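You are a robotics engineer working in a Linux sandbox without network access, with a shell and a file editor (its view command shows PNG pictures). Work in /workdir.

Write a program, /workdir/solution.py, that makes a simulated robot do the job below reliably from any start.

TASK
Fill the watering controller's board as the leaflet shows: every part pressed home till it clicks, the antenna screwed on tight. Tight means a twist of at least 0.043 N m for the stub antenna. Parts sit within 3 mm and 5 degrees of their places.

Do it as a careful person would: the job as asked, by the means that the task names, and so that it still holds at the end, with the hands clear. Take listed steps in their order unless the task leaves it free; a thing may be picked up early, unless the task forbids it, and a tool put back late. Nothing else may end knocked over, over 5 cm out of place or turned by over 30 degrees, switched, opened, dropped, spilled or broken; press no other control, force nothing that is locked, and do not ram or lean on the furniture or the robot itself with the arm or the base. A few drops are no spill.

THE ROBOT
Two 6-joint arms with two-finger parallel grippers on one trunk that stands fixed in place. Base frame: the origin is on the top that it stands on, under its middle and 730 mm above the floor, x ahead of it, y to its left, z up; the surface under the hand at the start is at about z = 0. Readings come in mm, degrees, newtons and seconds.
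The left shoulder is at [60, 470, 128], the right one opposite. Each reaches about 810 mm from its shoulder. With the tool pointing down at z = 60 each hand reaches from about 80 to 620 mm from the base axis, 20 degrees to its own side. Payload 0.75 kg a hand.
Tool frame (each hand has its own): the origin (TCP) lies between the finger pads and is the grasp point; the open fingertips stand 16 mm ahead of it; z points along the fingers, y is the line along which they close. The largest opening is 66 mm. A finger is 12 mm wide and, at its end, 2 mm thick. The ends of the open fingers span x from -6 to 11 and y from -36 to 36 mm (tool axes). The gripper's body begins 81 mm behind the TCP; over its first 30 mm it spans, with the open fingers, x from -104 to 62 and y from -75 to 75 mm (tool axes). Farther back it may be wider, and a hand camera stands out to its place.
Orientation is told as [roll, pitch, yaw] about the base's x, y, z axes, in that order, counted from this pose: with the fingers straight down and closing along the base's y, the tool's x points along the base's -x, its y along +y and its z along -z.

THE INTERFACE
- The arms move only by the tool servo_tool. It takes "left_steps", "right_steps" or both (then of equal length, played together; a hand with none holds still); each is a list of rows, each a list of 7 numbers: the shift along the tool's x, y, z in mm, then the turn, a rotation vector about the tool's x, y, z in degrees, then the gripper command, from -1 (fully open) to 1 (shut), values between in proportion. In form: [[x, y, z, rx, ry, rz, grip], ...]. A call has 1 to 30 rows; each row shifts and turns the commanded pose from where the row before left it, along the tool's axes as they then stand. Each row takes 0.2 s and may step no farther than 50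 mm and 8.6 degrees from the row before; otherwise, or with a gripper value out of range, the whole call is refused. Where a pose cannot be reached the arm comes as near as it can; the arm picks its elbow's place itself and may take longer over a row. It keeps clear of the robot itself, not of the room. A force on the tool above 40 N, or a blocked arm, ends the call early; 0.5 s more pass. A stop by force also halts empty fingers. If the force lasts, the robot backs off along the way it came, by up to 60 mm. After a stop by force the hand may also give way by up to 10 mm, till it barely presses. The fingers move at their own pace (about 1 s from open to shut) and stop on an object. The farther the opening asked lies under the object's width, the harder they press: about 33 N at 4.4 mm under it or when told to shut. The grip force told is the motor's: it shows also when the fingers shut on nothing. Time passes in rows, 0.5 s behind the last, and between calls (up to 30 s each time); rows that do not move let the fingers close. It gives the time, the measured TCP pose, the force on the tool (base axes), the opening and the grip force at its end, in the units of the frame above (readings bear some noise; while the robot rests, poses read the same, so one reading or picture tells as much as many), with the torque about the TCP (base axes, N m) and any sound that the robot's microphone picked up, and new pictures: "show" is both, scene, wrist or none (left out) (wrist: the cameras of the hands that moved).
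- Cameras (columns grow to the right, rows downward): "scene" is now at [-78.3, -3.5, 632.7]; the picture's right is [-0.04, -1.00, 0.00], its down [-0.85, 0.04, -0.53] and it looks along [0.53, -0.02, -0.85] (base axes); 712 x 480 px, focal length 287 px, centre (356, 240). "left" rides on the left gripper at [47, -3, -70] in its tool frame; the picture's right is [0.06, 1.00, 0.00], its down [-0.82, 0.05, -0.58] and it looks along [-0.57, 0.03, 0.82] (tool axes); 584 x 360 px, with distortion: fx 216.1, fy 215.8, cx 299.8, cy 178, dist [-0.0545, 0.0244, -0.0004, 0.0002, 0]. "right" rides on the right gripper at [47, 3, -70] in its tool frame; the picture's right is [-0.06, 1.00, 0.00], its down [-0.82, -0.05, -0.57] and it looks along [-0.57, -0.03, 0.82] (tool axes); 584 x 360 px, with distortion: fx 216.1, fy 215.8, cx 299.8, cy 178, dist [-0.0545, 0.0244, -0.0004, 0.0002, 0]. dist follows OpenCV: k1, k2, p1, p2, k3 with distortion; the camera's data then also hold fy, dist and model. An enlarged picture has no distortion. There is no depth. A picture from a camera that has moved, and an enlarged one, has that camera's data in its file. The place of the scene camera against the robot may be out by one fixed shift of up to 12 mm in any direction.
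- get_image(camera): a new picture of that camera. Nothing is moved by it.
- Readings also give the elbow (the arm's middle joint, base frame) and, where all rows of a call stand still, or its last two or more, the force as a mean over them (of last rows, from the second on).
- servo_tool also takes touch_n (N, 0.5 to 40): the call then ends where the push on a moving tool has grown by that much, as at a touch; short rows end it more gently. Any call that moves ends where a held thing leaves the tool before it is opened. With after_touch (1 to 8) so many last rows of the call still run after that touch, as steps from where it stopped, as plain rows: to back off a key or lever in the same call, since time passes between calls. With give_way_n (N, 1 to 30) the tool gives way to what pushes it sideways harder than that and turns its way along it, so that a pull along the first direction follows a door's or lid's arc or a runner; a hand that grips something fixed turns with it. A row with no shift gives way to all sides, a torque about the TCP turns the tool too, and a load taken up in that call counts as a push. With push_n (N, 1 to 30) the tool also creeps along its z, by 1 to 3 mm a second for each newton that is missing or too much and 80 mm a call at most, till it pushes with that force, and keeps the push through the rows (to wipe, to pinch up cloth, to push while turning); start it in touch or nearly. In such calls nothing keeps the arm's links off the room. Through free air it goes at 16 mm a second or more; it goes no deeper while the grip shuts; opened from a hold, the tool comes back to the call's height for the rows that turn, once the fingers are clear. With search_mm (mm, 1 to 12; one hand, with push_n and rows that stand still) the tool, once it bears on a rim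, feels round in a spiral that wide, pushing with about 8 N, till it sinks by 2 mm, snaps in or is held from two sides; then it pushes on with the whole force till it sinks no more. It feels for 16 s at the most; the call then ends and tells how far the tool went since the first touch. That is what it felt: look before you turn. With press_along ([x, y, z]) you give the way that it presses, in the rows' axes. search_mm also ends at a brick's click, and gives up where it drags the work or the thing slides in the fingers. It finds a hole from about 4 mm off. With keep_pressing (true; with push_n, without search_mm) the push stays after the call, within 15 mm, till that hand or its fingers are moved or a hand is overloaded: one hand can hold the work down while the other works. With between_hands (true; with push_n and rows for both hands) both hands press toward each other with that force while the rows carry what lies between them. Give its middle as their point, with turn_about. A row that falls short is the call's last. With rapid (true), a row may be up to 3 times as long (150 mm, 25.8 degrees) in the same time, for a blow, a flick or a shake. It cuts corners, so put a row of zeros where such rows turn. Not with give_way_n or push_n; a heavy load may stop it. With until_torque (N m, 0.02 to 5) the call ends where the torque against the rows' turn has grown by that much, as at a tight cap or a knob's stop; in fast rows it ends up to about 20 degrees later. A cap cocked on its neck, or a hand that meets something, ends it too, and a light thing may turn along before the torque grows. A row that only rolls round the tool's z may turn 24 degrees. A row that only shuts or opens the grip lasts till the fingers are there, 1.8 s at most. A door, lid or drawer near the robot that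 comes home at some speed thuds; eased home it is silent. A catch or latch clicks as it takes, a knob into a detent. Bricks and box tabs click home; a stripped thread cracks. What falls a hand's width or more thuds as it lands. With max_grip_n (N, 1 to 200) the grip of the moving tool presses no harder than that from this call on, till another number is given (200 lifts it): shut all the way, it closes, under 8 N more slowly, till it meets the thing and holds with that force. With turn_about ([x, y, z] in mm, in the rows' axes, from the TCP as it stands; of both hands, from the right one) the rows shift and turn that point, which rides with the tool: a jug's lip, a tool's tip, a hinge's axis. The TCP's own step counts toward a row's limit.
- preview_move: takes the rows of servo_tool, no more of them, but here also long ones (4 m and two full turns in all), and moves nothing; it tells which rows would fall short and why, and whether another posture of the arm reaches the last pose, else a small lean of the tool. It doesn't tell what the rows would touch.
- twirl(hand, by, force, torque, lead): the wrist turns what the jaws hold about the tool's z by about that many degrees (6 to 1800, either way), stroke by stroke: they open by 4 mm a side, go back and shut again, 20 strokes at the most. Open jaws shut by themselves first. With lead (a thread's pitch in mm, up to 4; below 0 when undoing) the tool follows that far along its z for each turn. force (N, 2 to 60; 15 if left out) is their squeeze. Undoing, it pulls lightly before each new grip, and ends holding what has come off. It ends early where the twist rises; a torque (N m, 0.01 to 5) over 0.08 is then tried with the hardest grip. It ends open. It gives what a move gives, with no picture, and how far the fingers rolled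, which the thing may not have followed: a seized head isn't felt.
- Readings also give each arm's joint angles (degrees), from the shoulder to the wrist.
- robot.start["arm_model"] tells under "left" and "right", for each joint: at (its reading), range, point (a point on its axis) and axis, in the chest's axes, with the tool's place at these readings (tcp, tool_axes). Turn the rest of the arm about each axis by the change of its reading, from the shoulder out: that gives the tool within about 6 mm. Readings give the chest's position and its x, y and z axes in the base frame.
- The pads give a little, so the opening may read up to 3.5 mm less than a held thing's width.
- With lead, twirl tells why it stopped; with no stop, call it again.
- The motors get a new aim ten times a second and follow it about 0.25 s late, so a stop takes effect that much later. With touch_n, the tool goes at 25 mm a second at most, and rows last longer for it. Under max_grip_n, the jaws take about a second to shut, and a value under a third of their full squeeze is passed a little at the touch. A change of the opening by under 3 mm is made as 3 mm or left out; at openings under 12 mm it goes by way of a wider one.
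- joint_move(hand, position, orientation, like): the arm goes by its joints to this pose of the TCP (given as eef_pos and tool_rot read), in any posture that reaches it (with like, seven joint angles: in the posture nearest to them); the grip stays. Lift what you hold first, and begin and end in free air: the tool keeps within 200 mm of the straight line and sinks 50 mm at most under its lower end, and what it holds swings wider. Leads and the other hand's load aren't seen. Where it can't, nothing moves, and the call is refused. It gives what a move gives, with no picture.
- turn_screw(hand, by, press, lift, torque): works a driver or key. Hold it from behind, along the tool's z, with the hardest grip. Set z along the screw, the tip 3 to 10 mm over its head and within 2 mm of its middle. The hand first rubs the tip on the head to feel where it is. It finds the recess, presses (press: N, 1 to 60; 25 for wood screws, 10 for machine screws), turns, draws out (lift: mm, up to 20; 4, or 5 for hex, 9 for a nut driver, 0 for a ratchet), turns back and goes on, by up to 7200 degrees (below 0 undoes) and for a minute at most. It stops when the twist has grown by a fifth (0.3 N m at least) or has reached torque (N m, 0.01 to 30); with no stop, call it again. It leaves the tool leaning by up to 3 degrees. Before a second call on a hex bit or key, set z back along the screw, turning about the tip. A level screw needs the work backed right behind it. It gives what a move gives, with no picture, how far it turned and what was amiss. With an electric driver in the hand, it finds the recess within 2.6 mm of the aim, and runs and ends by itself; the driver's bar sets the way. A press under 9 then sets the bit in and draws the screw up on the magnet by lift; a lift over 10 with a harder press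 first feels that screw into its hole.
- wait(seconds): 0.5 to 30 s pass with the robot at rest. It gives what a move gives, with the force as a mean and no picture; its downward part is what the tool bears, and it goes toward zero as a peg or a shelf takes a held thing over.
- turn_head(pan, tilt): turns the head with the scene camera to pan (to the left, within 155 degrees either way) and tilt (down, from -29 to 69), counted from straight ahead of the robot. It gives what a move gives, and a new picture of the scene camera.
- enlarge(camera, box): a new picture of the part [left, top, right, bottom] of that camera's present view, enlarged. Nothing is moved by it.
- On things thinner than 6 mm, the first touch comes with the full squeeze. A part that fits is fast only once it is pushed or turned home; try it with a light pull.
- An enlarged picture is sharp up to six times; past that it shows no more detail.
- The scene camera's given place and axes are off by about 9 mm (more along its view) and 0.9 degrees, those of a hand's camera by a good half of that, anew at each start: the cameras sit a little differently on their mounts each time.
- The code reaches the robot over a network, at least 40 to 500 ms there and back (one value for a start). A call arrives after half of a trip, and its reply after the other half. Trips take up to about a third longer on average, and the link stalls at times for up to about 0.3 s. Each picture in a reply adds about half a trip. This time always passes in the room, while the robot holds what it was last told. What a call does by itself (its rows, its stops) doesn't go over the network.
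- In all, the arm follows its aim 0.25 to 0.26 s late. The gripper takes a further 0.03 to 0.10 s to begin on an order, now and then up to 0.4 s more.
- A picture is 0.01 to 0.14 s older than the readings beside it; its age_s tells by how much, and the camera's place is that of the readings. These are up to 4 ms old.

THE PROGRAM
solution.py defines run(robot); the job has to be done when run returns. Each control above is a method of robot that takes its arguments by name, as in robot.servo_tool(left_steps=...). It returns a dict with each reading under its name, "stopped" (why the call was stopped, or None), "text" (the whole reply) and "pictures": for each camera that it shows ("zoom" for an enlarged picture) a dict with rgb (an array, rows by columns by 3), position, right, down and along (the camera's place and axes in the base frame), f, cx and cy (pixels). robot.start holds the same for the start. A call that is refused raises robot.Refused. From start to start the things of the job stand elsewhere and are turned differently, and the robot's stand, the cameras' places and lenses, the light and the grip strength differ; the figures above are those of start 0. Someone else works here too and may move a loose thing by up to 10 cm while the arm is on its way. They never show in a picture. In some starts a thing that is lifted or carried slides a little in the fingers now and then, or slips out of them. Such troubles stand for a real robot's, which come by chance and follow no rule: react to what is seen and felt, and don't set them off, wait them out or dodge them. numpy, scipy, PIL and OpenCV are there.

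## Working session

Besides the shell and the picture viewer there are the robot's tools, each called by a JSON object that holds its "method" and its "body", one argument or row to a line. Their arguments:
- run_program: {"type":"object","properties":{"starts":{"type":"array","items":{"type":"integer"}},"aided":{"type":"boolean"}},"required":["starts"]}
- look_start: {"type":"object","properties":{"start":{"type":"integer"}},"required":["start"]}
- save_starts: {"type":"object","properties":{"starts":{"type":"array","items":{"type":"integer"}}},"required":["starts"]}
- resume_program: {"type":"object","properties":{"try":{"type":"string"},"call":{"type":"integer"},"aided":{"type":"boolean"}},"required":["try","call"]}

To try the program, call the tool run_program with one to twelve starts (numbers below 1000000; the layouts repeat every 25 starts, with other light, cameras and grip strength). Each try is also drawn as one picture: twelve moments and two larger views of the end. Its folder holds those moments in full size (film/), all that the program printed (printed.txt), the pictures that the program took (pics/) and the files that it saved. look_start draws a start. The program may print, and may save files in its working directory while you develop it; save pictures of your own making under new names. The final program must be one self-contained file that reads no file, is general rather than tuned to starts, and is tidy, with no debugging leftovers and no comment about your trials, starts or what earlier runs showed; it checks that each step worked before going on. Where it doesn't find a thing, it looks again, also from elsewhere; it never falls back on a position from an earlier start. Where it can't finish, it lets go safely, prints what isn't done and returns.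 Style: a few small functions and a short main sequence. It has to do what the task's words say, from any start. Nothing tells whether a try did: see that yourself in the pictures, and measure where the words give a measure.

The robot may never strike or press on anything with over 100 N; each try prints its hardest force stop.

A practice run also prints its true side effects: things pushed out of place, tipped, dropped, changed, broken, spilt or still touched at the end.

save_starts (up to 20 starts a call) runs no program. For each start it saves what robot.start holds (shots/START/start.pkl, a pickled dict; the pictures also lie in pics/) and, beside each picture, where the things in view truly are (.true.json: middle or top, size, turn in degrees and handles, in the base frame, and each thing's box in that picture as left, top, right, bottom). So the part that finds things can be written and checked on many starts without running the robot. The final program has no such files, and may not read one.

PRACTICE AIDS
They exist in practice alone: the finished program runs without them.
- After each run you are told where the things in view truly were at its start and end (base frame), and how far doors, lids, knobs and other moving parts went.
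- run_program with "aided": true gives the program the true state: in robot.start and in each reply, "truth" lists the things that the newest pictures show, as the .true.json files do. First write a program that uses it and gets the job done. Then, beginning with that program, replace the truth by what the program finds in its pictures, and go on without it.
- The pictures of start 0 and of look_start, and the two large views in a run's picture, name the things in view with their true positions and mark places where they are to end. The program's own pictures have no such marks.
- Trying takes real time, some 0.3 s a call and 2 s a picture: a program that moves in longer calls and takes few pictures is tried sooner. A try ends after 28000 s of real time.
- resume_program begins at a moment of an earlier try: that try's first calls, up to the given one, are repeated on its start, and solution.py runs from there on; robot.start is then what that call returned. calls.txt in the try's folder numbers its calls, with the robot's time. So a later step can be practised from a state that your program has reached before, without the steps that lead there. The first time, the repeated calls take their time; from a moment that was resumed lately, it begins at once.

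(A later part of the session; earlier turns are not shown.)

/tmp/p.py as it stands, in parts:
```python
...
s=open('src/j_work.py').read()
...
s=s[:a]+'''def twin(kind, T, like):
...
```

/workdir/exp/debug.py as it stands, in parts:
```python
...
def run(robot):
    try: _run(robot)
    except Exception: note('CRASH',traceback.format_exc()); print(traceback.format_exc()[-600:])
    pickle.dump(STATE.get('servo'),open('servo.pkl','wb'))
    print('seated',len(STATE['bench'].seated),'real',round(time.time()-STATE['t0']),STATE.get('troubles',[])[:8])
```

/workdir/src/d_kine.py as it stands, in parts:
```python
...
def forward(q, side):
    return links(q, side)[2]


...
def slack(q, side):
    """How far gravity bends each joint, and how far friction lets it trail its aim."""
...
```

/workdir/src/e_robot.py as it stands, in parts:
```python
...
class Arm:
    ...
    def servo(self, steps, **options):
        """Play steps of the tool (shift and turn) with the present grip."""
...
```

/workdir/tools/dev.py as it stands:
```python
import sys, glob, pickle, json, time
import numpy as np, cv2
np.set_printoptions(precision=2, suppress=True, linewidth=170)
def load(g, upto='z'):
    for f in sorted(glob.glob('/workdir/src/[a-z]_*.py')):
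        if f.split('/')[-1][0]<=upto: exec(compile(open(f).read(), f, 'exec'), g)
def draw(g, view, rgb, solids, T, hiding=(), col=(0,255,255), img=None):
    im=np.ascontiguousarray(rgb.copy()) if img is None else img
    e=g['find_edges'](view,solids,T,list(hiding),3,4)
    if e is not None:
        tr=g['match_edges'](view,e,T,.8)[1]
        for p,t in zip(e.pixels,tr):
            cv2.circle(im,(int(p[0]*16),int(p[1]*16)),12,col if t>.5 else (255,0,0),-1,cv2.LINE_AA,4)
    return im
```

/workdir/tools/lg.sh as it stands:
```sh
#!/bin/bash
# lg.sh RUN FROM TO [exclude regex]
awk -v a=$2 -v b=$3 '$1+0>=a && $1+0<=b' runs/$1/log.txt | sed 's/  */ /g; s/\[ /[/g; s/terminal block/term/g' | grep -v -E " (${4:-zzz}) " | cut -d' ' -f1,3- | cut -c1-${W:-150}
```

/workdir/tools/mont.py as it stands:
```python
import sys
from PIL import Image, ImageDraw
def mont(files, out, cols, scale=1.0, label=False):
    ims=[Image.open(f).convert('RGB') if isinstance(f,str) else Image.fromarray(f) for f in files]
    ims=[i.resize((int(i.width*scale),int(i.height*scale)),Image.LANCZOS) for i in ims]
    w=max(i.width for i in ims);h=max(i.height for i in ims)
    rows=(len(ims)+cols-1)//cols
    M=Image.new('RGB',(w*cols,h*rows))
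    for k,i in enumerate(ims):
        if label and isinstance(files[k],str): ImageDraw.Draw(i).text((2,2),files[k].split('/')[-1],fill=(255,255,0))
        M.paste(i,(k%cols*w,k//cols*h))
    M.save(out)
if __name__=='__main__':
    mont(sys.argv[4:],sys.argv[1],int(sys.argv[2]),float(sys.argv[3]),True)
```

View /workdir/tmp/m.png

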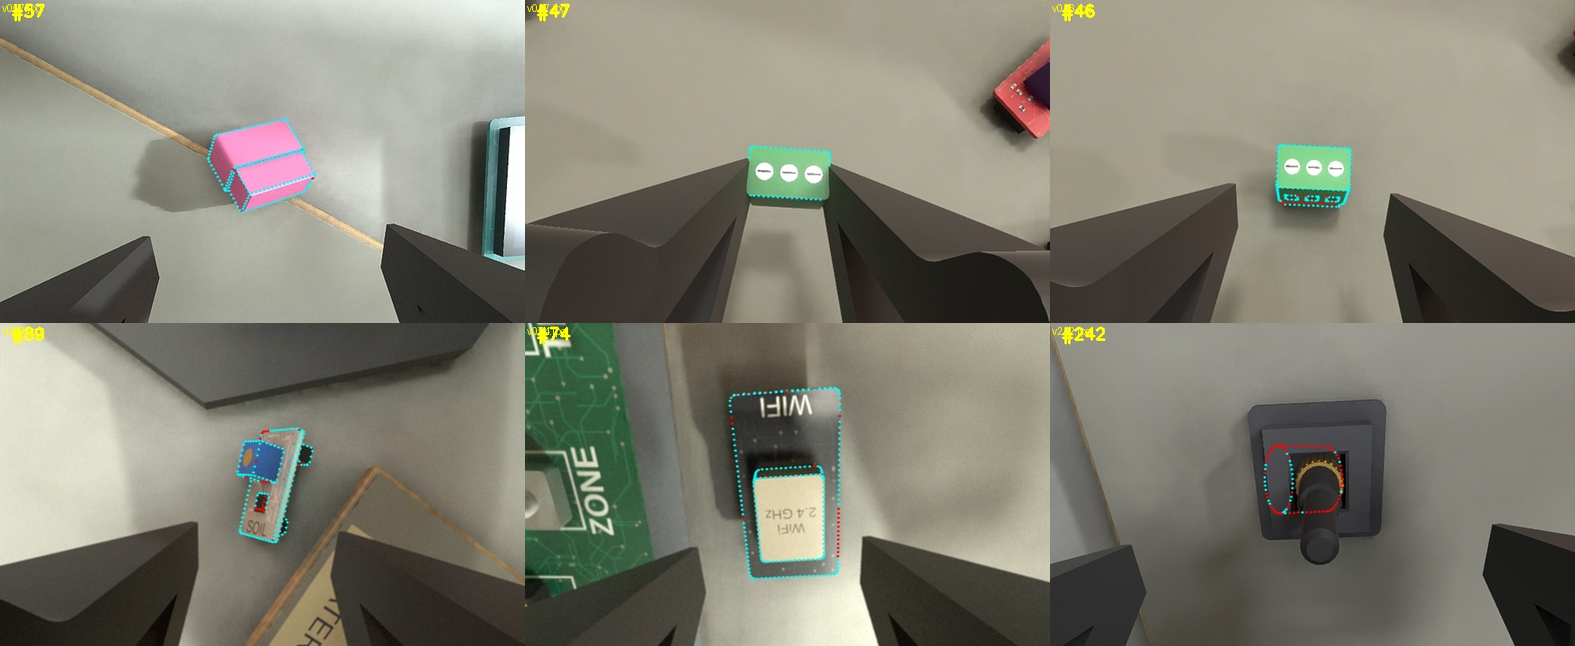

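```bash
cd /workdir && export OMP_NUM_THREADS=1 && cat tmp/t_sv.py; (python tmp/t_sv.py 019_start39 019_start32 > tmp/o1.txt 2>&1 &  python tmp/t_sv.py 019_start35 > tmp/o2.txt 2>&1; wait); cut -c1-400 tmp/o1.txt tmp/o2.txt; grep -E "found|board" runs/019_start35/log.txt | cut -c1-100 | grep -v -E "sight|=====" | tail -22
```

```text
exec(open('/workdir/tools/replay.py').read())
for run in sys.argv[1:]:
    LOG.clear(); t=time.time(); b=bench_of(run)
    print(run,len(b.loose),b.missing,round(time.time()-t),[(l[1][:4],*l[2].round().astype(int).tolist(),round(l[3]),round(float(l[4]),2),round(l[5])) for l in LOG if l[0]=='found' and (l[1][:4] in 'term' or l[4]<.7)])
    pickle.dump((b.board,b.mat,b.fixtures and [s.corners for s in b.fixtures],[(p.name,p.pose) for p in b.loose]),open(f'tmp/bench_{run}.pkl','wb'))
019_start39 19 [] 28 [('term', 373, -275, 17, 89, 0.77, 649), ('term', 423, 95, 17, 91, 0.78, 631), ('term', 448, -31, 17, 90, 0.79, 563), ('term', 506, -39, 17, 90, 0.76, 582), ('fuse', 198, -383, 18, 99, 0.6, 481), ('knob', 411, -480, 19, 1, 0.66, 219)]
019_start32 19 [] 84 [('term', 421, -232, 18, 91, 0.73, 584), ('term', 423, -129, 17, 90, 0.73, 583), ('term', 364, 169, 17, 89, 0.75, 580), ('term', 450, 173, 17, 91, 0.75, 546), ('knob', 371, -202, 19, 1, 0.63, 213), ('knob', 397, -268, 19, 1, 0.61, 196)]
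019_start35 19 [] 42 [('term', 449, -111, 18, 91, 0.78, 603), ('term', 486, -102, 17, 90, 0.74, 617), ('term', 465, 68, 17, 90, 0.73, 565), ('term', 455, 191, 17, 90, 0.72, 542), ('cloc', 362, 442, 16, 17, 0.56, 427), ('knob', 219, 402, 20, 84, 0.55, 139)]
49 76s found relay [272.9 386.3  23.2] 0.39 0.88 1597.27
49 76s found relay [186.3 399.1  12.1] 0.85 0.88 1570.60
49 76s found relay [475.2 258.5  23.2] 0.48 0.87 1453.31
49 76s found relay [345.2 232.8  23.3] 0.64 0.89 1430.18
49 76s found main controller [196.4 198.8  11.5] 2.82 0.77 1285.53
49 76s found power module [ 479.5 -174.3   22.8] 0.68 0.87 1216.10
49 76s found alarm [ 370.8 -185.8   20.6] 0.65 0.90 805.73
49 76s found fuse [ 149.3 -184.6    6.4] 90.74 0.89 760.73
49 76s found terminal block [ 449.5 -111.3   17.5] 91.48 0.78 602.85
49 76s found holder [ 406.7 -275.6   44.8] 1.29 0.86 1923.06
49 76s found wireless board [189.5 -99.    9.2] 0.62 0.84 984.47
49 76s found terminal block [ 485.7 -101.7   17.4] 90.39 0.74 616.51
49 76s found terminal block [464.8  68.1  17.3] 90.10 0.73 565.05
49 76s found terminal block [454.6 190.5  17.4] 89.92 0.72 542.13
49 76s found clock board [361.5 441.8  16.4] 17.18 0.56 424.17
49 76s found soil board [182.9 347.8  10.5] 60.48 0.81 447.79
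49 76s found knob [459.5 -22.8  19.4] 0.52 0.71 269.67
49 76s found knob [204.9 386.4  13.4] 90.74 0.51 137.95
443 929s board 0.81 [326.8  45.7  24. ]
449 929s found terminal block [ 295.  -266.8   17.4] 89.84 0.84 736.94
938 1812s board 0.76 [327.   45.7  24.4]
944 1812s found knob [ 404.  -254.6   33.9] 75.90 0.67 154.19
```

```bash
cd /workdir && ls runs/019_start35/pics | grep png | awk -F_ '$1>=936 && $1<=946' | tr '\n' ' '; ls runs/019_start35/film | tr '\n' ' '; python - <<'E'
import sys; sys.path.insert(0,'tools')
from mont import mont
import glob,json
fs=sorted(glob.glob('runs/019_start35/pics/*.png'),key=lambda f:int(f.split('/')[-1].split('_')[0]))
sel=[f for f in fs if json.load(open(f.replace('.png','.json')))['position'][2]>500 and 936<=int(f.split('/')[-1].split('_')[0])<=946]
print(sel)
z=sel[-6:]
mont(z[3:]+z[:3],'tmp/m.png',3,0.75,True)
E
```

```text
937_zoom.png 943_zoom.png 00_0s.png 01_41s.png 02_83s.png 03_180s.png 04_279s.png 05_443s.png 06_693s.png 07_857s.png 08_1031s.png 09_1269s.png 10_1561s.png 11_1886s.png []Traceback (most recent call last):
  File "<stdin>", line 8, in <module>
  File "/workdir/tools/mont.py", line 6, in mont
    w=max(i.width for i in ims);h=max(i.height for i in ims)
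ValueError: max() iterable argument is empty
```

View /workdir/tmp/m.png

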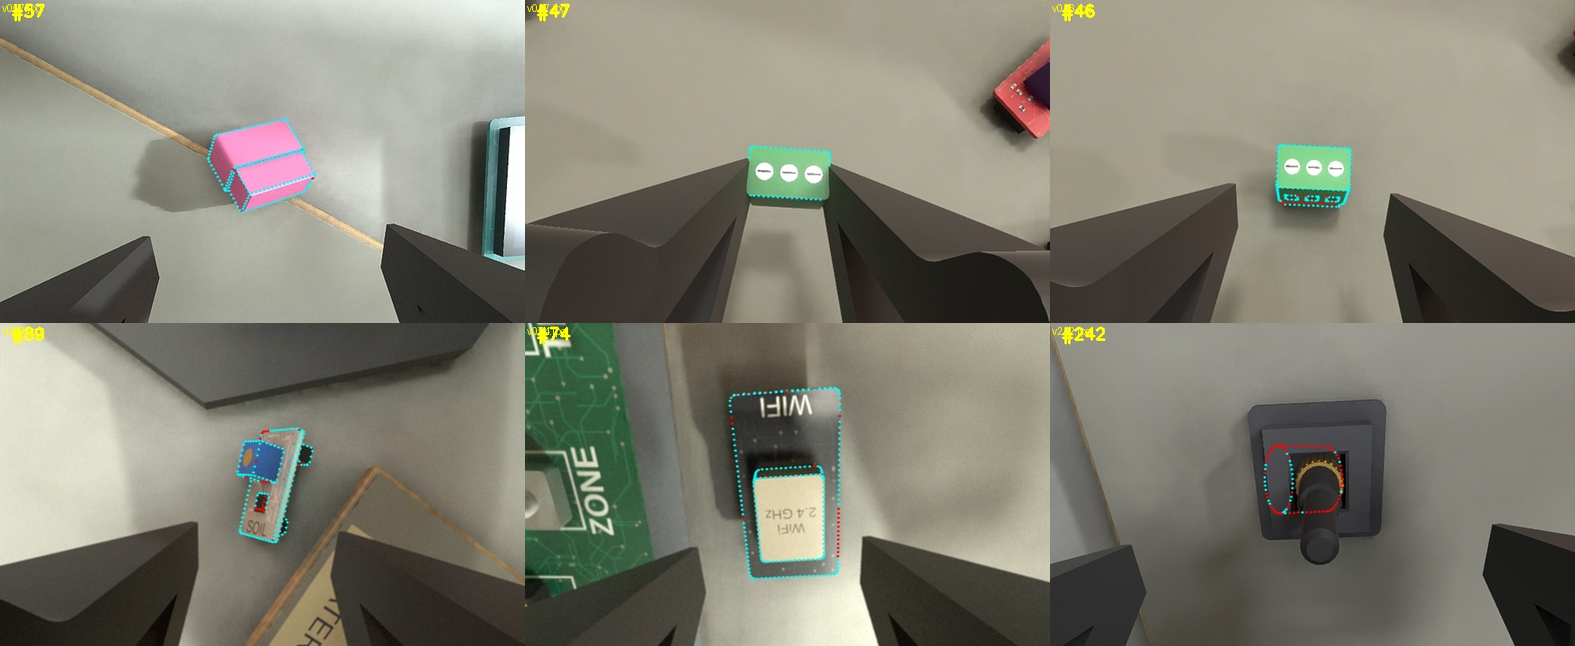

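```bash
cd /workdir && python - <<'E'
import sys; sys.path.insert(0,'tools')
from mont import mont
mont(['runs/019_start35/film/00_0s.png','runs/019_start35/film/11_1886s.png','runs/019_start35/pics/937_zoom.png','runs/019_start35/pics/943_zoom.png'],'tmp/m.png',2,1.0,True)
E
```

```text
(no output)
```

View /workdir/tmp/m.png

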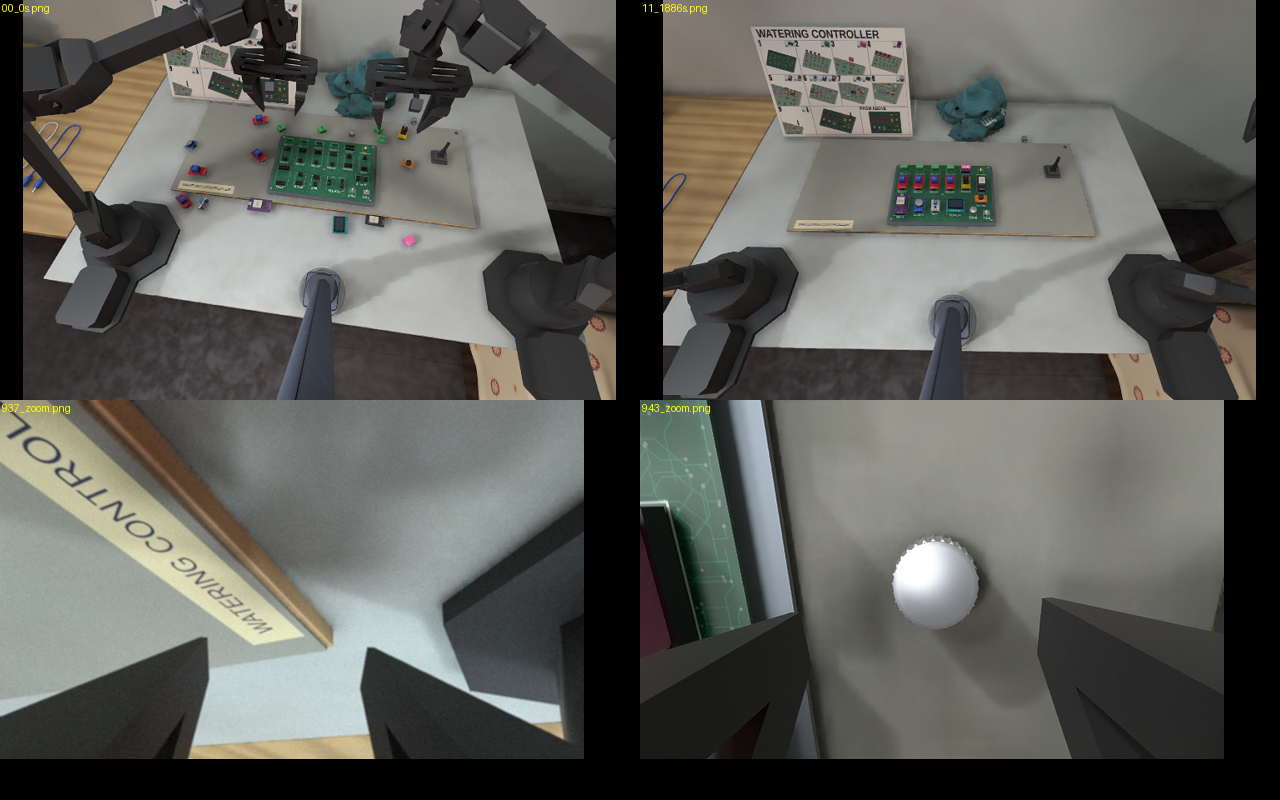

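```bash
cd /workdir && python - <<'E'
import sys; sys.path.insert(0,'tools')
from mont import mont
import glob,json
fs=sorted(glob.glob('runs/019_start35/pics/*.png'),key=lambda f:int(f.split('/')[-1].split('_')[0]))
sel=[f for f in fs if json.load(open(f.replace('.png','.json')))['position'][2]>500]
print([s.split('/')[-1] for s in sel])
E
grep -n -i -E "encoder|knob|cap" runs/019_start35/printed.txt | head; W=150 tools/lg.sh 019_start35 222 262 "step|push" | head -40
```

```text
['000_scene.png', '003_scene.png', '004_scene.png', '005_zoom.png', '027_scene.png', '028_zoom.png', '050_scene.png', '051_zoom.png', '052_scene.png', '053_zoom.png', '054_zoom.png', '055_zoom.png', '056_zoom.png', '057_zoom.png', '058_zoom.png', '059_zoom.png', '490_scene.png', '491_zoom.png', '492_zoom.png', '493_zoom.png', '494_zoom.png', '495_zoom.png', '496_zoom.png', '497_zoom.png', '997_scene.png', '998_zoom.png', '999_zoom.png', '1000_zoom.png', '1001_zoom.png', '1002_zoom.png', '1003_zoom.png', '1004_zoom.png']
1:Stopped, as there is no way to take the knob. Not fitted: knob, antenna.
223 held 0.73 [-2.6 0. -2.1 -0.1 -0.9 0.1] gap 18.80 #44
225 put [0.1 0.3 0. 0.1 0.2 0.1] [-0.4 0.8 5.2]
228 ===== term [-68. 72.] [449.5 -111.3 17.5]
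228 plan right 365 21.00 lean 1.50 0.00 to [474. -118.5 17.2] 90.00 cost 16.94
231 sight term 0.81 649.81 moved [0.7 0.4 0.7] 0.89 tilt 90.79 drop 0.75 #45
231 plan right 365 21.00 lean 0.81 0.00 to [474. -118.5 17.2] 90.00 cost 14.91
234 at part [0.1 0.2 0.2]
235 gripped 20.30 21.00 [0.1 0.2 -0.2]
237 held 0.91 [-0.3 -0.3 0.1 2.5 0.1 0.4] gap 20.30 #46
239 held 0.87 [0. 0. -0.2 -0. 0. 0.1] gap 20.30 #47
241 put [0.3 -0.5 0.7 0.1 0.1 -0. ] [7. 6.2 9.9]
244 ===== term [-68. 72.] [474. -108. 17.2]
244 plan left 186 20.00 lean 50.00 40.00 to [401. 111.9 24. ] 0.00 cost 7.64
247 sight term 0.81 481.06 moved [-0.3 -4.3 1.1] 1.62 tilt 91.58 drop 0.75 #48
247 plan right 28 20.00 lean 11.58 10.00 to [96.7 24.9 6. ] 90.00 cost 16.94
250 sight term 0.93 765.97 moved [1.3 4.4 0.6] 4.46 tilt 87.21 drop 0.50 #49
250 plan left 185 20.00 lean 47.21 40.00 to [401. 111.9 24. ] 0.00 cost 7.13
253 sight term 0.85 578.65 moved [-0.9 -4.1 0.4] 2.99 tilt 90.08 drop 0.75 #50
253 plan right 29 20.00 lean 10.08 10.00 to [96.7 24.9 6. ] 90.00 cost 17.14
256 sight term 0.91 723.48 moved [1. 4.1 0.5] 1.57 tilt 88.69 drop 0.25 #51
256 plan left 187 20.00 lean 48.69 40.00 to [401. 111.9 24. ] 0.00 cost 7.63
259 sight term 0.83 528.00 moved [-1. -4.2 1.3] 1.89 tilt 90.39 drop 1.25 #52
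259 plan right 369 21.00 lean 9.92 10.00 to [476. -118.5 17.2] 90.00 cost 17.18
262 sight term 0.90 754.14 moved [0.7 4. 0.2] 1.56 tilt 88.84 drop 0.25 #53
262 TROUBLE no steady view of the term
```

```bash
cd /workdir && python - <<'E'
import sys; sys.path.insert(0,'tools')
from mont import mont
mont([f'runs/019_start35/pics/{n}_zoom.png' for n in ('058','059','1003','1004')],'tmp/m.png',2,0.9,True)
E
```

```text
(no output)
```

View /workdir/tmp/m.png

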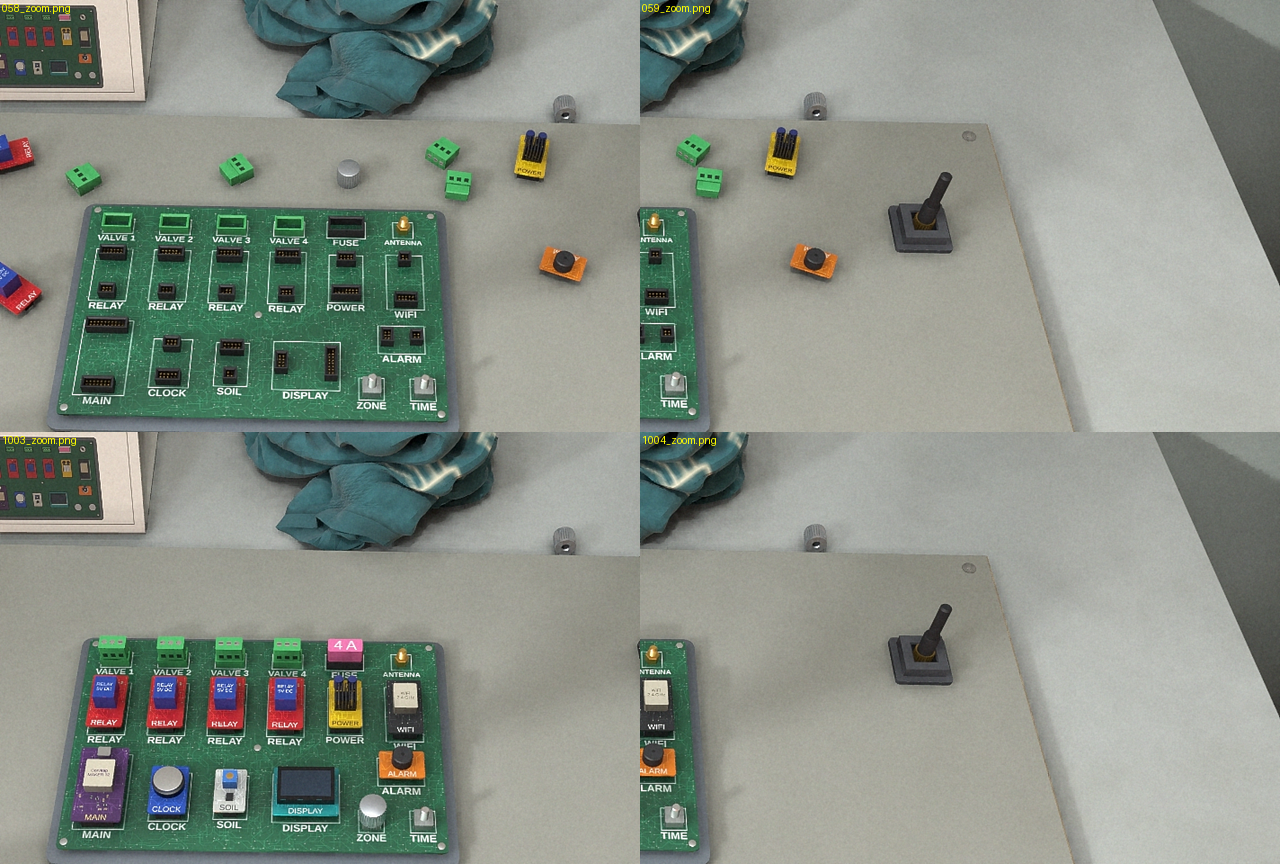

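```bash
cd /workdir && export OMP_NUM_THREADS=1 && cat > tmp/t_servo.py <<'E'
exec(open('/workdir/tools/replay.py').read())
np.set_printoptions(precision=2,suppress=True,linewidth=200)
R=[]
for f in sorted(sum([glob.glob(f'runs/{p}/servo.pkl') for p in sys.argv[1:]],[])):
    d=pickle.load(open(f,'rb')) or []
    log=open(f.replace('servo.pkl','log.txt')).read().split('\n')
    contact={int(l.split()[0]) for l in log if re.match(r'\d+ \d+s +(put|push|down|peck|home)',l)}
    steps=[(int(l.split()[0]),float(l.strip('] ').split()[-1].strip('['))) for l in log if re.match(r'\d+ \d+s +step',l)]
    contact|={c for c,h in steps if h<9.3}
    for c,side,q0,a0,path,aim,trail,q,loaded in d:
        if c in contact or c-1 in contact or a0 is None: continue
        sag,band=slack(path[-1],side)
        last=path[-1]-(path[-2] if len(path)>1 else q0)
        R.append(dict(run=f.split('/')[1],c=c,side=side,err=q-path[-1],trail=trail,band=band,sag=sag,move=path[-1]-q0,last=last,n=len(path),q=q,lag=aim-q,xyz=forward(q,side)[:3,3]-forward(path[-1],side)[:3,3]))
print(len(R))
A=lambda k,S=R:np.array([r[k] for r in S])
size=abs(A('move')).max(1)
for lo,hi in ((0,.7),(.7,1.5),(1.5,4),(4,15),(15,400)):
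    m=(size>lo)&(size<=hi); print(lo,hi,m.sum(),'xyz rms',np.sqrt((A('xyz')[m]**2).mean(0)),'mean',A('xyz')[m].mean(0),'overshoot',(A('err')*np.sign(A('trail')))[m].mean(0),'sd',(A('err')*np.sign(A('trail')))[m].std(0),'bias',A('err')[m].mean(0))
pickle.dump(R,open('tmp/servo_R.pkl','wb'))
for run in sorted({r['run'] for r in R}):
  for side in (-1,1):
    S=[r for r in R if r['run']==run and r['side']==side and abs(r['move']).max()<15]
    if len(S)>20:
        e,t=A('err',S),A('trail',S)
        print(run,side,len(S),'over',np.array([np.median((e[:,j]*t[:,j])[abs(t[:,j])==1]) for j in range(6)]),'bias',np.median(e,0))
print('band',A('band').mean(0))
E
python tmp/t_servo.py '019_*'
```

```text
1000
0 0.7 107 xyz rms [0.77 0.84 1.13] mean [-0.01 -0.02 -0.  ] overshoot [ 0.02  0.06 -0.    0.05  0.04  0.04] sd [0.1  0.13 0.23 0.19 0.23 0.26] bias [ 0.01  0.03 -0.04  0.01  0.05  0.01]
0.7 1.5 93 xyz rms [0.76 0.85 1.7 ] mean [ 0.25 -0.03  0.6 ] overshoot [ 0.01  0.01 -0.04  0.02 -0.01 -0.02] sd [0.1  0.21 0.32 0.23 0.28 0.25] bias [ 0.   -0.02 -0.09 -0.03  0.02  0.01]
1.5 4 254 xyz rms [0.89 0.96 1.4 ] mean [ 0.33 -0.04 -0.12] overshoot [ 0.    0.01 -0.09 -0.04 -0.02 -0.04] sd [0.11 0.19 0.32 0.19 0.26 0.23] bias [-0.03  0.04 -0.05 -0.02 -0.03  0.02]
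4 15 264 xyz rms [1.23 1.12 2.3 ] mean [-0.27 -0.05 -0.7 ] overshoot [ 0.01 -0.02 -0.18 -0.03 -0.04 -0.08] sd [0.14 0.28 0.33 0.16 0.26 0.26] bias [ 0.02  0.07  0.05 -0.    0.01  0.04]
15 400 282 xyz rms [1.34 1.18 1.74] mean [-0.19 -0.11 -0.23] overshoot [ 0.02  0.02 -0.1   0.04  0.05  0.  ] sd [0.24 0.27 0.33 0.2  0.26 0.31] bias [ 0.08 -0.    0.04 -0.01 -0.09  0.05]
019_start32 -1 46 over [ 0.01  0.04 -0.07  0.03 -0.02 -0.06] bias [ 0.01 -0.07  0.13 -0.01  0.04  0.09]
019_start32 1 57 over [-0.01  0.04 -0.13 -0.05 -0.07 -0.01] bias [-0.02 -0.01 -0.07 -0.01  0.05 -0.03]
019_start35 -1 160 over [ 0.01  0.   -0.11 -0.01 -0.06 -0.05] bias [ 0.    0.07 -0.06 -0.01  0.   -0.01]
019_start35 1 104 over [-0.01  0.01 -0.09 -0.01 -0.04 -0.05] bias [-0.    0.05 -0.02 -0.    0.02  0.  ]
019_start36 -1 61 over [ 0.    0.01 -0.11 -0.01  0.07 -0.06] bias [ 0.02  0.03 -0.06  0.    0.05  0.04]
019_start36 1 44 over [ 0.01  0.04 -0.18 -0.01  0.04 -0.07] bias [-0.03  0.04  0.04 -0.04 -0.07 -0.03]
019_start39 -1 52 over [ 0.    0.02 -0.03 -0.01 -0.07 -0.01] bias [-0.02  0.06 -0.07 -0.02 -0.02 -0.02]
019_start39 1 25 over [-0.04 -0.06 -0.15 -0.07 -0.09 -0.1 ] bias [ 0.03  0.15  0.03  0.06 -0.15  0.14]
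019_start41 -1 37 over [ 0.02 -0.   -0.09 -0.02  0.04 -0.08] bias [0.08 0.02 0.06 0.03 0.03 0.08]
019_start41 1 53 over [ 0.03  0.03 -0.16 -0.07  0.01  0.05] bias [-0.01  0.    0.03 -0.01  0.01  0.02]
019_start44 -1 61 over [ 0.02  0.   -0.12  0.   -0.01 -0.  ] bias [-0.01  0.03 -0.04  0.    0.01  0.01]
band [0.14 0.73 0.24 0.11 0.16 0.08]
```

```bash
cd /workdir && export OMP_NUM_THREADS=1 && cat > tmp/t_servo2.py <<'E'
import pickle,numpy as np
np.set_printoptions(precision=2,suppress=True,linewidth=200)
R=pickle.load(open('tmp/servo_R.pkl','rb'))
for r in R: r['r']=r['lag']+r['sag']-r['band']*r['trail']
A=lambda k,S=R:np.array([r[k] for r in S])
print('sd r',A('r').std(0),'mean',A('r').mean(0))
P=[(a,b) for a,b in zip(R,R[1:]) if a['run']==b['run'] and a['side']==b['side'] and b['c']-a['c']<=2 and abs(b['move']).max()<2]
a=np.array([p[0]['r'] for p in P]); b=np.array([p[1]['r'] for p in P])
print(len(P),'corr',np.array([np.corrcoef(a[:,j],b[:,j])[0,1] for j in range(6)]),'sd b',b.std(0),'sd diff',(b-a).std(0))
for j in range(6):
    mv=np.array([p[1]['move'][j] for p in P]); t0=np.array([p[0]['trail'][j] for p in P]); t1=np.array([p[1]['trail'][j] for p in P]); e=np.array([p[1]['err'][j] for p in P])
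    out=[]
    for name,m in (('same',(t0*t1==1)),('rev',(t0*t1==-1)),('part',abs(t0*t1)<1)):
        for lo,hi in ((0,.15),(.15,.5),(.5,3)):
            k=m&(abs(mv)>lo)&(abs(mv)<=hi)
            if k.sum()>4: out.append(f'{name}{hi}: n{k.sum()} {np.mean(e[k]*np.sign(mv[k])):+.2f}±{np.std(e[k]*np.sign(mv[k])):.2f}')
    print(j,' | '.join(out))
S=[r for r in R if r['run']=='019_start35' and r['side']==-1][20:44]
for r in S: print(r['c'],'mv',r['move'],'lag',r['lag']+r['sag'],'err',r['err'])
E
python tmp/t_servo2.py
```

```text
sd r [0.17 0.25 0.38 0.19 0.27 0.28] mean [-0.02 -0.06  0.02  0.03  0.03 -0.05]
235 corr [0.57 0.57 0.74 0.41 0.56 0.49] sd b [0.12 0.19 0.39 0.2  0.29 0.26] sd diff [0.11 0.19 0.3  0.22 0.27 0.26]
0 same0.15: n68 +0.03±0.08 | same0.5: n30 +0.01±0.13 | same3: n12 -0.05±0.10 | rev0.15: n36 -0.00±0.11 | rev0.5: n35 +0.03±0.13 | part0.15: n46 -0.01±0.06
1 same0.15: n30 +0.08±0.11 | same0.5: n73 +0.03±0.13 | same3: n50 -0.03±0.26 | rev0.15: n16 +0.06±0.17 | rev0.5: n46 +0.06±0.16 | rev3: n8 +0.03±0.17 | part0.15: n7 -0.06±0.02
2 same0.15: n18 +0.13±0.17 | same0.5: n58 +0.00±0.22 | same3: n59 +0.04±0.32 | rev0.15: n12 -0.05±0.19 | rev0.5: n32 -0.15±0.29 | rev3: n30 -0.22±0.40 | part0.15: n19 -0.07±0.09 | part0.5: n6 -0.18±0.17
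3 same0.15: n37 +0.09±0.14 | same0.5: n49 +0.08±0.24 | same3: n35 +0.01±0.23 | rev0.15: n22 -0.01±0.16 | rev0.5: n43 -0.01±0.22 | rev3: n20 -0.01±0.29 | part0.15: n25 -0.05±0.08
4 same0.15: n17 +0.07±0.19 | same0.5: n47 +0.05±0.26 | same3: n80 -0.02±0.26 | rev0.15: n8 +0.02±0.12 | rev0.5: n27 +0.01±0.25 | rev3: n38 +0.02±0.34 | part0.15: n12 +0.09±0.21 | part0.5: n5 -0.03±0.16
5 same0.15: n36 +0.04±0.17 | same0.5: n65 +0.06±0.26 | same3: n38 -0.02±0.31 | rev0.15: n14 -0.09±0.21 | rev0.5: n30 -0.05±0.19 | rev3: n31 -0.04±0.31 | part0.15: n17 -0.08±0.15
92 mv [ 0.07  0.32 -0.21  0.09 -0.09  0.06] lag [ 0.22  0.6  -0.48  0.35  0.   -0.31] err [ 0.04 -0.01  0.11 -0.12  0.03  0.41]
93 mv [-0.04  0.3   0.1  -0.15 -0.45 -0.01] lag [ 0.02  0.62  0.2  -0.   -0.04 -0.33] err [ 0.03 -0.01 -0.2   0.12  0.04  0.01]
97 mv [-0.08 -0.92 -0.76  1.63  1.72 -2.03] lag [-0.16 -0.7  -0.73  0.74  0.55 -0.68] err [ 0.04 -0.01  0.51 -0.42 -0.42  0.41]
99 mv [-0.18  0.25 -0.18  0.3   0.   -0.21] lag [-0.06  0.56 -0.26  0.26  0.15 -0.28] err [-0.1   0.19 -0.47  0.47  0.4  -0.4 ]
100 mv [ 0.1   0.11  0.68 -0.75 -0.83  0.79] lag [ 0.22  0.52  0.34 -0.15 -0.    0.1 ] err [-0.01  0.04 -0.12  0.18 -0.17 -0.21]
104 mv [-0.14 -1.05 -0.81  1.68  1.73 -2.17] lag [-0.15 -0.86 -0.6   0.7   0.57 -0.65] err [ 0.04  0.17  0.35 -0.49 -0.4   0.53]
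106 mv [-0.05  0.36 -0.35  0.3  -0.04 -0.29] lag [-0.13  0.67 -0.62  0.52  0.26 -0.43] err [-0.02 -0.07  0.03  0.18  0.08 -0.22]
107 mv [ 0.02  0.37  0.19 -0.45 -0.5   0.61] lag [ 0.02  0.46  0.1   0.08 -0.1  -0.01] err [-0.04  0.2  -0.23  0.21  0.26 -0.25]
111 mv [ 0.02 -1.07 -0.7   1.53  1.72 -2.31] lag [ 0.1  -0.84 -0.5   0.35  0.6  -0.46] err [-0.03  0.13  0.26 -0.13 -0.47  0.24]
113 mv [ 0.2   0.18  0.   -0.07  0.2   0.31] lag [ 0.1   0.55 -0.22  0.17  0.12 -0.03] err [ 0.06  0.05 -0.24 -0.03  0.48 -0.27]
114 mv [-0.05  0.24  0.46 -0.23 -0.91  0.66] lag [-0.1   0.62  0.35  0.11  0.02  0.11] err [-0.03 -0.06 -0.13  0.04 -0.22 -0.14]
118 mv [ 0.02 -1.01 -0.72  1.38  1.69 -2.14] lag [ 0.06 -0.89 -0.38  0.53  0.41 -0.68] err [ 0.02  0.18  0.17 -0.2  -0.3   0.37]
121 mv [-0.06 -2.26 -2.05  2.02  3.65 -3.08] lag [ 0.03 -0.89 -0.25 -0.11  0.19 -0.  ] err [-0.16  0.19  0.06  0.29 -0.1  -0.15]
122 mv [ 12.49   6.83  -3.08  58.91  22.16 163.59] lag [ 0.28  0.64 -0.32  0.12  0.34  0.21] err [-0.14  0.1   0.08 -0.01 -0.18 -0.13]
124 mv [ 0.22  1.95  1.26  0.5  -2.97 -1.49] lag [ 0.33  0.4   0.48  0.1  -0.16 -0.07] err [-0.1   0.28 -0.29  0.02  0.11  0.07]
128 mv [-2.32 -2.33 -3.67 -1.66  6.2   1.21] lag [-0.08 -1.01 -0.11 -0.01  0.11 -0.07] err [-0.05  0.27 -0.13 -0.06  0.08  0.16]
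129 mv [ -18.92   29.5   -59.42  -27.41   15.8  -153.22] lag [-0.02  1.21 -0.41  0.07  0.6  -0.22] err [-0.11 -0.24  0.17 -0.18 -0.44  0.14]
132 mv [ 0.12  0.65  3.56  0.34 -3.96 -0.86] lag [ 0.14  0.78  0.31  0.27 -0.05 -0.36] err [ 0.04  0.26 -0.16 -0.07  0.09  0.22]
133 mv [-0.04  0.18  1.81  0.07 -2.18 -0.22] lag [-0.09  0.48  1.13  0.4  -0.65 -0.48] err [ 0.06  0.33 -0.83 -0.16  0.58  0.16]
135 mv [ 0.   -0.89 -5.58 -0.    6.46  0.03] lag [-0.05 -1.22 -0.2   0.06  0.17  0.12] err [ 0.    0.18 -0.06  0.07  0.1  -0.12]
137 mv [ -4.98 -53.54  88.16   3.85 -33.98  79.27] lag [-0.01  0.18  0.44  0.1   0.1   0.05] err [-0.13  0.36 -0.2   0.01 -0.26  0.03]
139 mv [-0.37  2.22  2.53  1.28 -5.27 -1.78] lag [-0.    0.22  0.45  0.31  0.04 -0.07] err [-0.11  0.25 -0.16 -0.21 -0.15 -0.01]
143 mv [-0.55 -4.8  -3.2  -0.57  8.01  0.39] lag [-0.23 -0.8  -0.47 -0.01  0.54  0.22] err [ 0.01  0.27  0.23 -0.12 -0.42 -0.28]
144 mv [ -26.7    25.08  -16.95   28.14   31.68 -127.91] lag [ 0.02  0.53 -0.3   0.17  0.27  0.33] err [-0.16  0.16  0.06 -0.06 -0.11 -0.41]
```

```bash
cd /workdir && python - <<'E'
import re,glob,numpy as np
np.set_printoptions(precision=2,suppress=True)
D=[]
for f in glob.glob('runs/01[89]_*/log.txt'):
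    L=open(f).read().split('\n')
    for a,b in zip(L,L[1:]):
        if 'at part' in a and 'gripped' in b:
            v=lambda s:np.array(re.findall(r'\[(.*)\]',s)[0].split(),float)
            D.append(np.r_[v(a),v(b)-v(a)])
D=np.array(D); print(len(D),D.mean(0),D.std(0)); print(np.sort(D[:,5]).round(1)); print(np.corrcoef(D.T)[:3,3:].round(2))
E
grep -h -A2 -E "step" runs/019_start36/log.txt | grep -E "step|peck" | cut -d' ' -f3- | sed 's/  */ /g' | paste - - - - | cut -c1-150 | head -14; grep -h -E " (down|stroke|stop) " runs/01[678]*/log.txt | head -8;  W=170 tools/lg.sh 019_start35 396 421 "step" | cut -c1-150
```

```text
83 [ 0.07 -0.08  0.01 -0.06  0.05 -0.39] [0.71 0.69 0.73 0.57 0.62 0.71]
[-3.3 -1.5 -1.4 -1.4 -1.3 -1.3 -1.3 -1.2 -1.2 -1.1 -1.  -1.  -1.  -1.
 -1.  -0.9 -0.9 -0.9 -0.8 -0.8 -0.8 -0.8 -0.8 -0.8 -0.8 -0.7 -0.7 -0.7
 -0.7 -0.6 -0.6 -0.5 -0.5 -0.5 -0.5 -0.4 -0.4 -0.4 -0.4 -0.4 -0.4 -0.3
 -0.3 -0.3 -0.3 -0.3 -0.3 -0.3 -0.3 -0.3 -0.2 -0.2 -0.2 -0.2 -0.2 -0.2
 -0.2 -0.2 -0.1 -0.1  0.   0.   0.   0.   0.1  0.1  0.1  0.1  0.1  0.2
  0.2  0.2  0.2  0.3  0.3  0.4  0.4  0.5  0.6  0.6  0.6  1.9  2.1]
[[-0.02  0.   -0.1 ]
 [ 0.06 -0.04 -0.06]
 [ 0.08 -0.08  0.12]]
 step [ 1.1 -0.2 12.9]	 step [-0.2 0.2 9. ]	 step [-1.2 0.2 6.8]	peck [0. 0.] [-0.6 0.4 6. -0.1 0.3 -0.3] [-0.8 3.9 8. ]
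 step [ 0.2 -0.2 16.1]	 step [ 0.4 -0.5 7.4]	 step [-0.4 -0.1 5.4]	peck [0. 0.] [-0.4 -0.1 5.4 -0.2 0. -0. ] [-0.6 -1.4 1.8]
 step [-0.6 -0.1 13. ]	 step [ 0.7 -0.3 8.7]	 step [0.4 0.3 5.8]	peck [0. 0.] [ 0.4 0.3 5.8 0.1 -0.1 -0.1] [ 0.1 -1.3 3.6]
 step [ 0.9 -0.3 13.8]	 step [ 1.2 0.2 10.6]	 step [ 2. -0.4 8.2]	peck [0. 0.] [ 2.1 -0.3 8.2 -0.2 -0.4 -0.2] [-2.8 -9.4 15.1]
 step [ 1.3 -0.5 15.6]	 step [-1.5 -0.2 9.2]	 step [-0.2 -0.4 4. ]	peck [0. 0.] [-0.2 -0.4 4. -0.2 0.4 0.1] [ -2.5 -14.1 1.3]
 step [ 1.7 0.8 11.8]	 step [-1.1 -0.7 12.3]	 step [-1.2 -1.4 7.9]	peck [0. 0.] [-1.1 -1.4 7.9 -0.4 0.5 0.2] [ 0.2 -1.4 16.1]
 step [ 2.5 0.6 12.2]	 step [0.3 0. 7.1]	 step [-0.4 -0.1 6.9]	peck [0. 0.] [0.1 0.2 4.6 0.4 0.1 0.2] [-5.3 12.4 -4.4]
 step [ 1.3 0.6 15.4]	 step [ 1.6 0.1 13.6]	 step [0.2 0.1 9.5]	peck [0. 0.] [-0.2 0.2 5.6 0.1 -0.5 0. ] [2.3 3.5 9.8]
 step [ 0.6 -0.8 13.5]	 step [-0.4 0.7 9.4]	 step [-0.4 -0.2 5.3]	peck [0. 0.] [-0.4 -0.2 5.3 0.1 -0.1 -0.1] [ 1.6 -1.6 4.3]
 step [-1. -1. 14.6]	 step [ 0.6 1. 11.3]	 step [0.7 0.6 7.8]	peck [0. 0.] [ 0.6 0.6 7.7 -0. -0.4 0.1] [ 4. -4.3 18.1]
 step [ 1.5 1.2 14.9]	 step [-0.5 -0.4 10.2]	 step [-0.1 0. 5.2]	peck [0. 0.] [-0.1 0. 5.2 -0.1 0.3 0.3] [0.4 0.3 4.3]
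 step [-0.4 0.3 14.3]	 step [ 0.2 -0. 9.3]	 step [ 0.1 -0.2 7.5]	peck [0. 0.] [-0.4 -0.3 1.6 -0.2 0. -0. ] [ 7.6 -14.6 12.2]
 step [ 0.5 0.7 14.1]	 step [-0.1 0. 12.2]	 step [-0.3 -0.2 3.8]	peck [0. 0.] [-0.3 -0.2 3.8 0.3 0.2 -0.1] [ 1.8 -2.9 5.1]
120 180s down [-0.  -0.6  0.9] q6 114.70 aim 114.96 F [ 4.5  5.5 10.8] T [-23.  48.  -4.] gap 11.60 32.90
121 180s down [-0.2  0.2  1.2] q6 114.70 aim 114.96 F [ 4.5  5.5 10.8] T [-23.  48.  -4.] gap 11.60 32.90
123 183s stroke [0.1 0.1 1.1] q6 164.44 aim 165.01 F [2.2 1.  6.6] T [-21.  15.  -1.] gap 11.80 17.70
131 204s stroke [-0.5  0.1  0.2] q6 164.21 aim 164.92 F [-0.6 -2.8 -0.4] T [ 17. -27.   2.] gap 12.00 13.20
136 218s stroke [ 0.4  0.7 -0.7] q6 164.59 aim 164.83 F [2.5 3.6 0.4] T [-28.  15.   2.] gap 12.00 12.50
141 237s stroke [ 0.4  1.2 -1.3] q6 164.46 aim 164.76 F [-0.8 -1.3 -0.3] T [ -6. -15.   3.] gap 12.00 12.80
146 247s stop [ 5.3 -4.4 -2.3] q6 -85.13 aim None F [1.  0.8 1.6] T [ 10.  -7. -11.] gap 12.00 13.30
163 353s down [-0.4 -0.4  1.8] q6 99.12 aim 99.07 F [ 6.8  6.1 10.1] T [-14.  47.  -3.] gap 11.50 33.30
397 check 0.71 0.60 [-0. 0.4 0. 1. -0.2 0. ] #92
397 ===== term [20. 72.] [474.8 -108.4 17.4]
397 plan left 186 20.00 lean 49.60 40.00 to [399.6 23.9 24. ] 0.00 cost 13.32
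399 sight term 0.80 491.14 moved [-1. -3.7 1. ] 2.05 tilt 91.60 drop 0.75 #93
399 plan right 26 20.00 lean 28.40 30.00 to [127.1 88.7 6. ] 90.00 cost 15.18
402 sight term 0.92 666.56 moved [1.1 4.3 0.2] 1.94 tilt 89.71 drop 0.50 #94
402 plan right 26 20.00 lean 30.29 30.00 to [127.1 88.7 6. ] 90.00 cost 13.57
406 at part [0.4 1.4 0.4]
407 gripped 18.80 20.00 [2. 2.3 0.3]
409 held 0.91 [0.2 -0.1 -0.9 -0.4 1. 0.2] gap 18.80 #95
411 held 0.74 [-2.7 -0.1 -1.1 0.5 44.5 0.1] gap 18.80 #96
413 reply servo_tool stopped in row 2 (right hand): the force on the tool passed its limit at 40 N (the readings are from after the stop); the command
413 TROUBLE stopped in row 2 (right hand): the force on the tool passed its limit at 40 N (the readings are from after the stop); the commanded pose i
418 held 0.89 [2.7 0.1 1.1 -0.3 -44.3 -0.1] gap 18.80 #97
420 reply servo_tool stopped in row 2 (right hand): the force on the tool passed its limit at 40 N (the readings are from after the stop); the command
420 TROUBLE in recover stopped in row 2 (right hand): the force on the tool passed its limit at 40 N (the readings are from after the stop); the comma
420 ===== term [20. 72.] [474.9 -107.8 17.3]
420 plan left 185 20.00 lean 49.71 40.00 to [399.6 23.9 24. ] 0.00 cost 13.73
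```

```bash
cd /workdir && python tools/mont.py tmp/m.png 3 0.85 runs/019_start35/v0{95,96,97}.jpg runs/019_start35/v2{24,33,35}.jpg; grep -h " held " runs/01[89]*/log.txt | awk '{print $4}' | sort -n | awk '{a[NR]=$1} END{print NR,a[1],a[int(NR*.01)],a[int(NR*.05)],a[int(NR*.2)],a[int(NR*.5)]}'; grep " held " runs/01[89]*/log.txt | sed 's/[][]/ /g' | awk '{m=sqrt($8*$8+$9*$9+$10*$10); if(m>5) print $1,$4,$5,$6,$7,$8,$9,$10,$12,$13}' | cut -c6-
```

```text
285 0.65 0.65 0.69 0.77 0.83
019_start35/log.txt:75 0.91 3.7 -0. 2.3 0. 12.3 -0.1 18.80 #6
019_start35/log.txt:151 0.89 1.5 0. 2.1 -0. 7.8 -0.1 18.80 #27
019_start35/log.txt:207 0.83 0.3 0.1 1.7 -0.2 7.8 -0.3 18.80 #42
019_start35/log.txt:274 0.91 2. 0. 3.7 0.1 12.4 -0.1 18.80 #55
019_start35/log.txt:411 0.74 -2.7 -0.1 -1.1 0.5 44.5 0.1 18.80 #96
019_start35/log.txt:418 0.89 2.7 0.1 1.1 -0.3 -44.3 -0.1 18.80 #97
019_start35/log.txt:497 0.89 1.4 -0.1 3.4 0.1 10.4 -0. 24.90 #113
019_start35/log.txt:890 0.78 -3.5 0.3 -0.1 -1.6 -8.3 -0.5 16.30 #224
019_start35/log.txt:917 0.66 -3.5 0.4 -1.7 -1.3 -15.1 -0.8 16.30 #233
019_start35/log.txt:924 0.73 6.1 -0.3 2.4 0.2 26.9 1. 16.30 #235
019_start36/log.txt:72 0.87 1.5 0. 3.2 -0.2 10.6 -0.2 18.90 #5
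019_start36/log.txt:397 0.70 2. 0.1 0.7 -0.6 7. 1.2 14.50 #91
019_start36/log.txt:399 0.66 2.1 0.2 0.3 -0.8 7.6 0.3 14.50 #92
019_start39/log.txt:118 0.89 0.6 0.3 0.4 -0.6 5.5 0.6 18.70 #18
019_start39/log.txt:170 0.88 1.8 -0. 4. 0. 9.2 0.1 18.70 #33
019_start39/log.txt:238 0.92 3.1 -0.1 4.7 0.1 13.6 0.1 18.70 #47
019_start41/log.txt:100 0.87 1.4 -0.2 2.3 -0.6 7.1 0.1 18.90 #12
019_start41/log.txt:143 0.92 2. 0. 4.8 0.2 10.6 -0.3 18.90 #22
019_start44/log.txt:182 0.89 3.9 0.1 2.2 -0.3 11.8 0.1 18.80 #37
019_start44/log.txt:207 0.69 6.2 0.2 5.9 -0.4 21.6 0.2 18.80 #44
019_start44/log.txt:221 0.72 2.1 0.2 3.1 0.8 12.4 -0.6 18.80 #46
```

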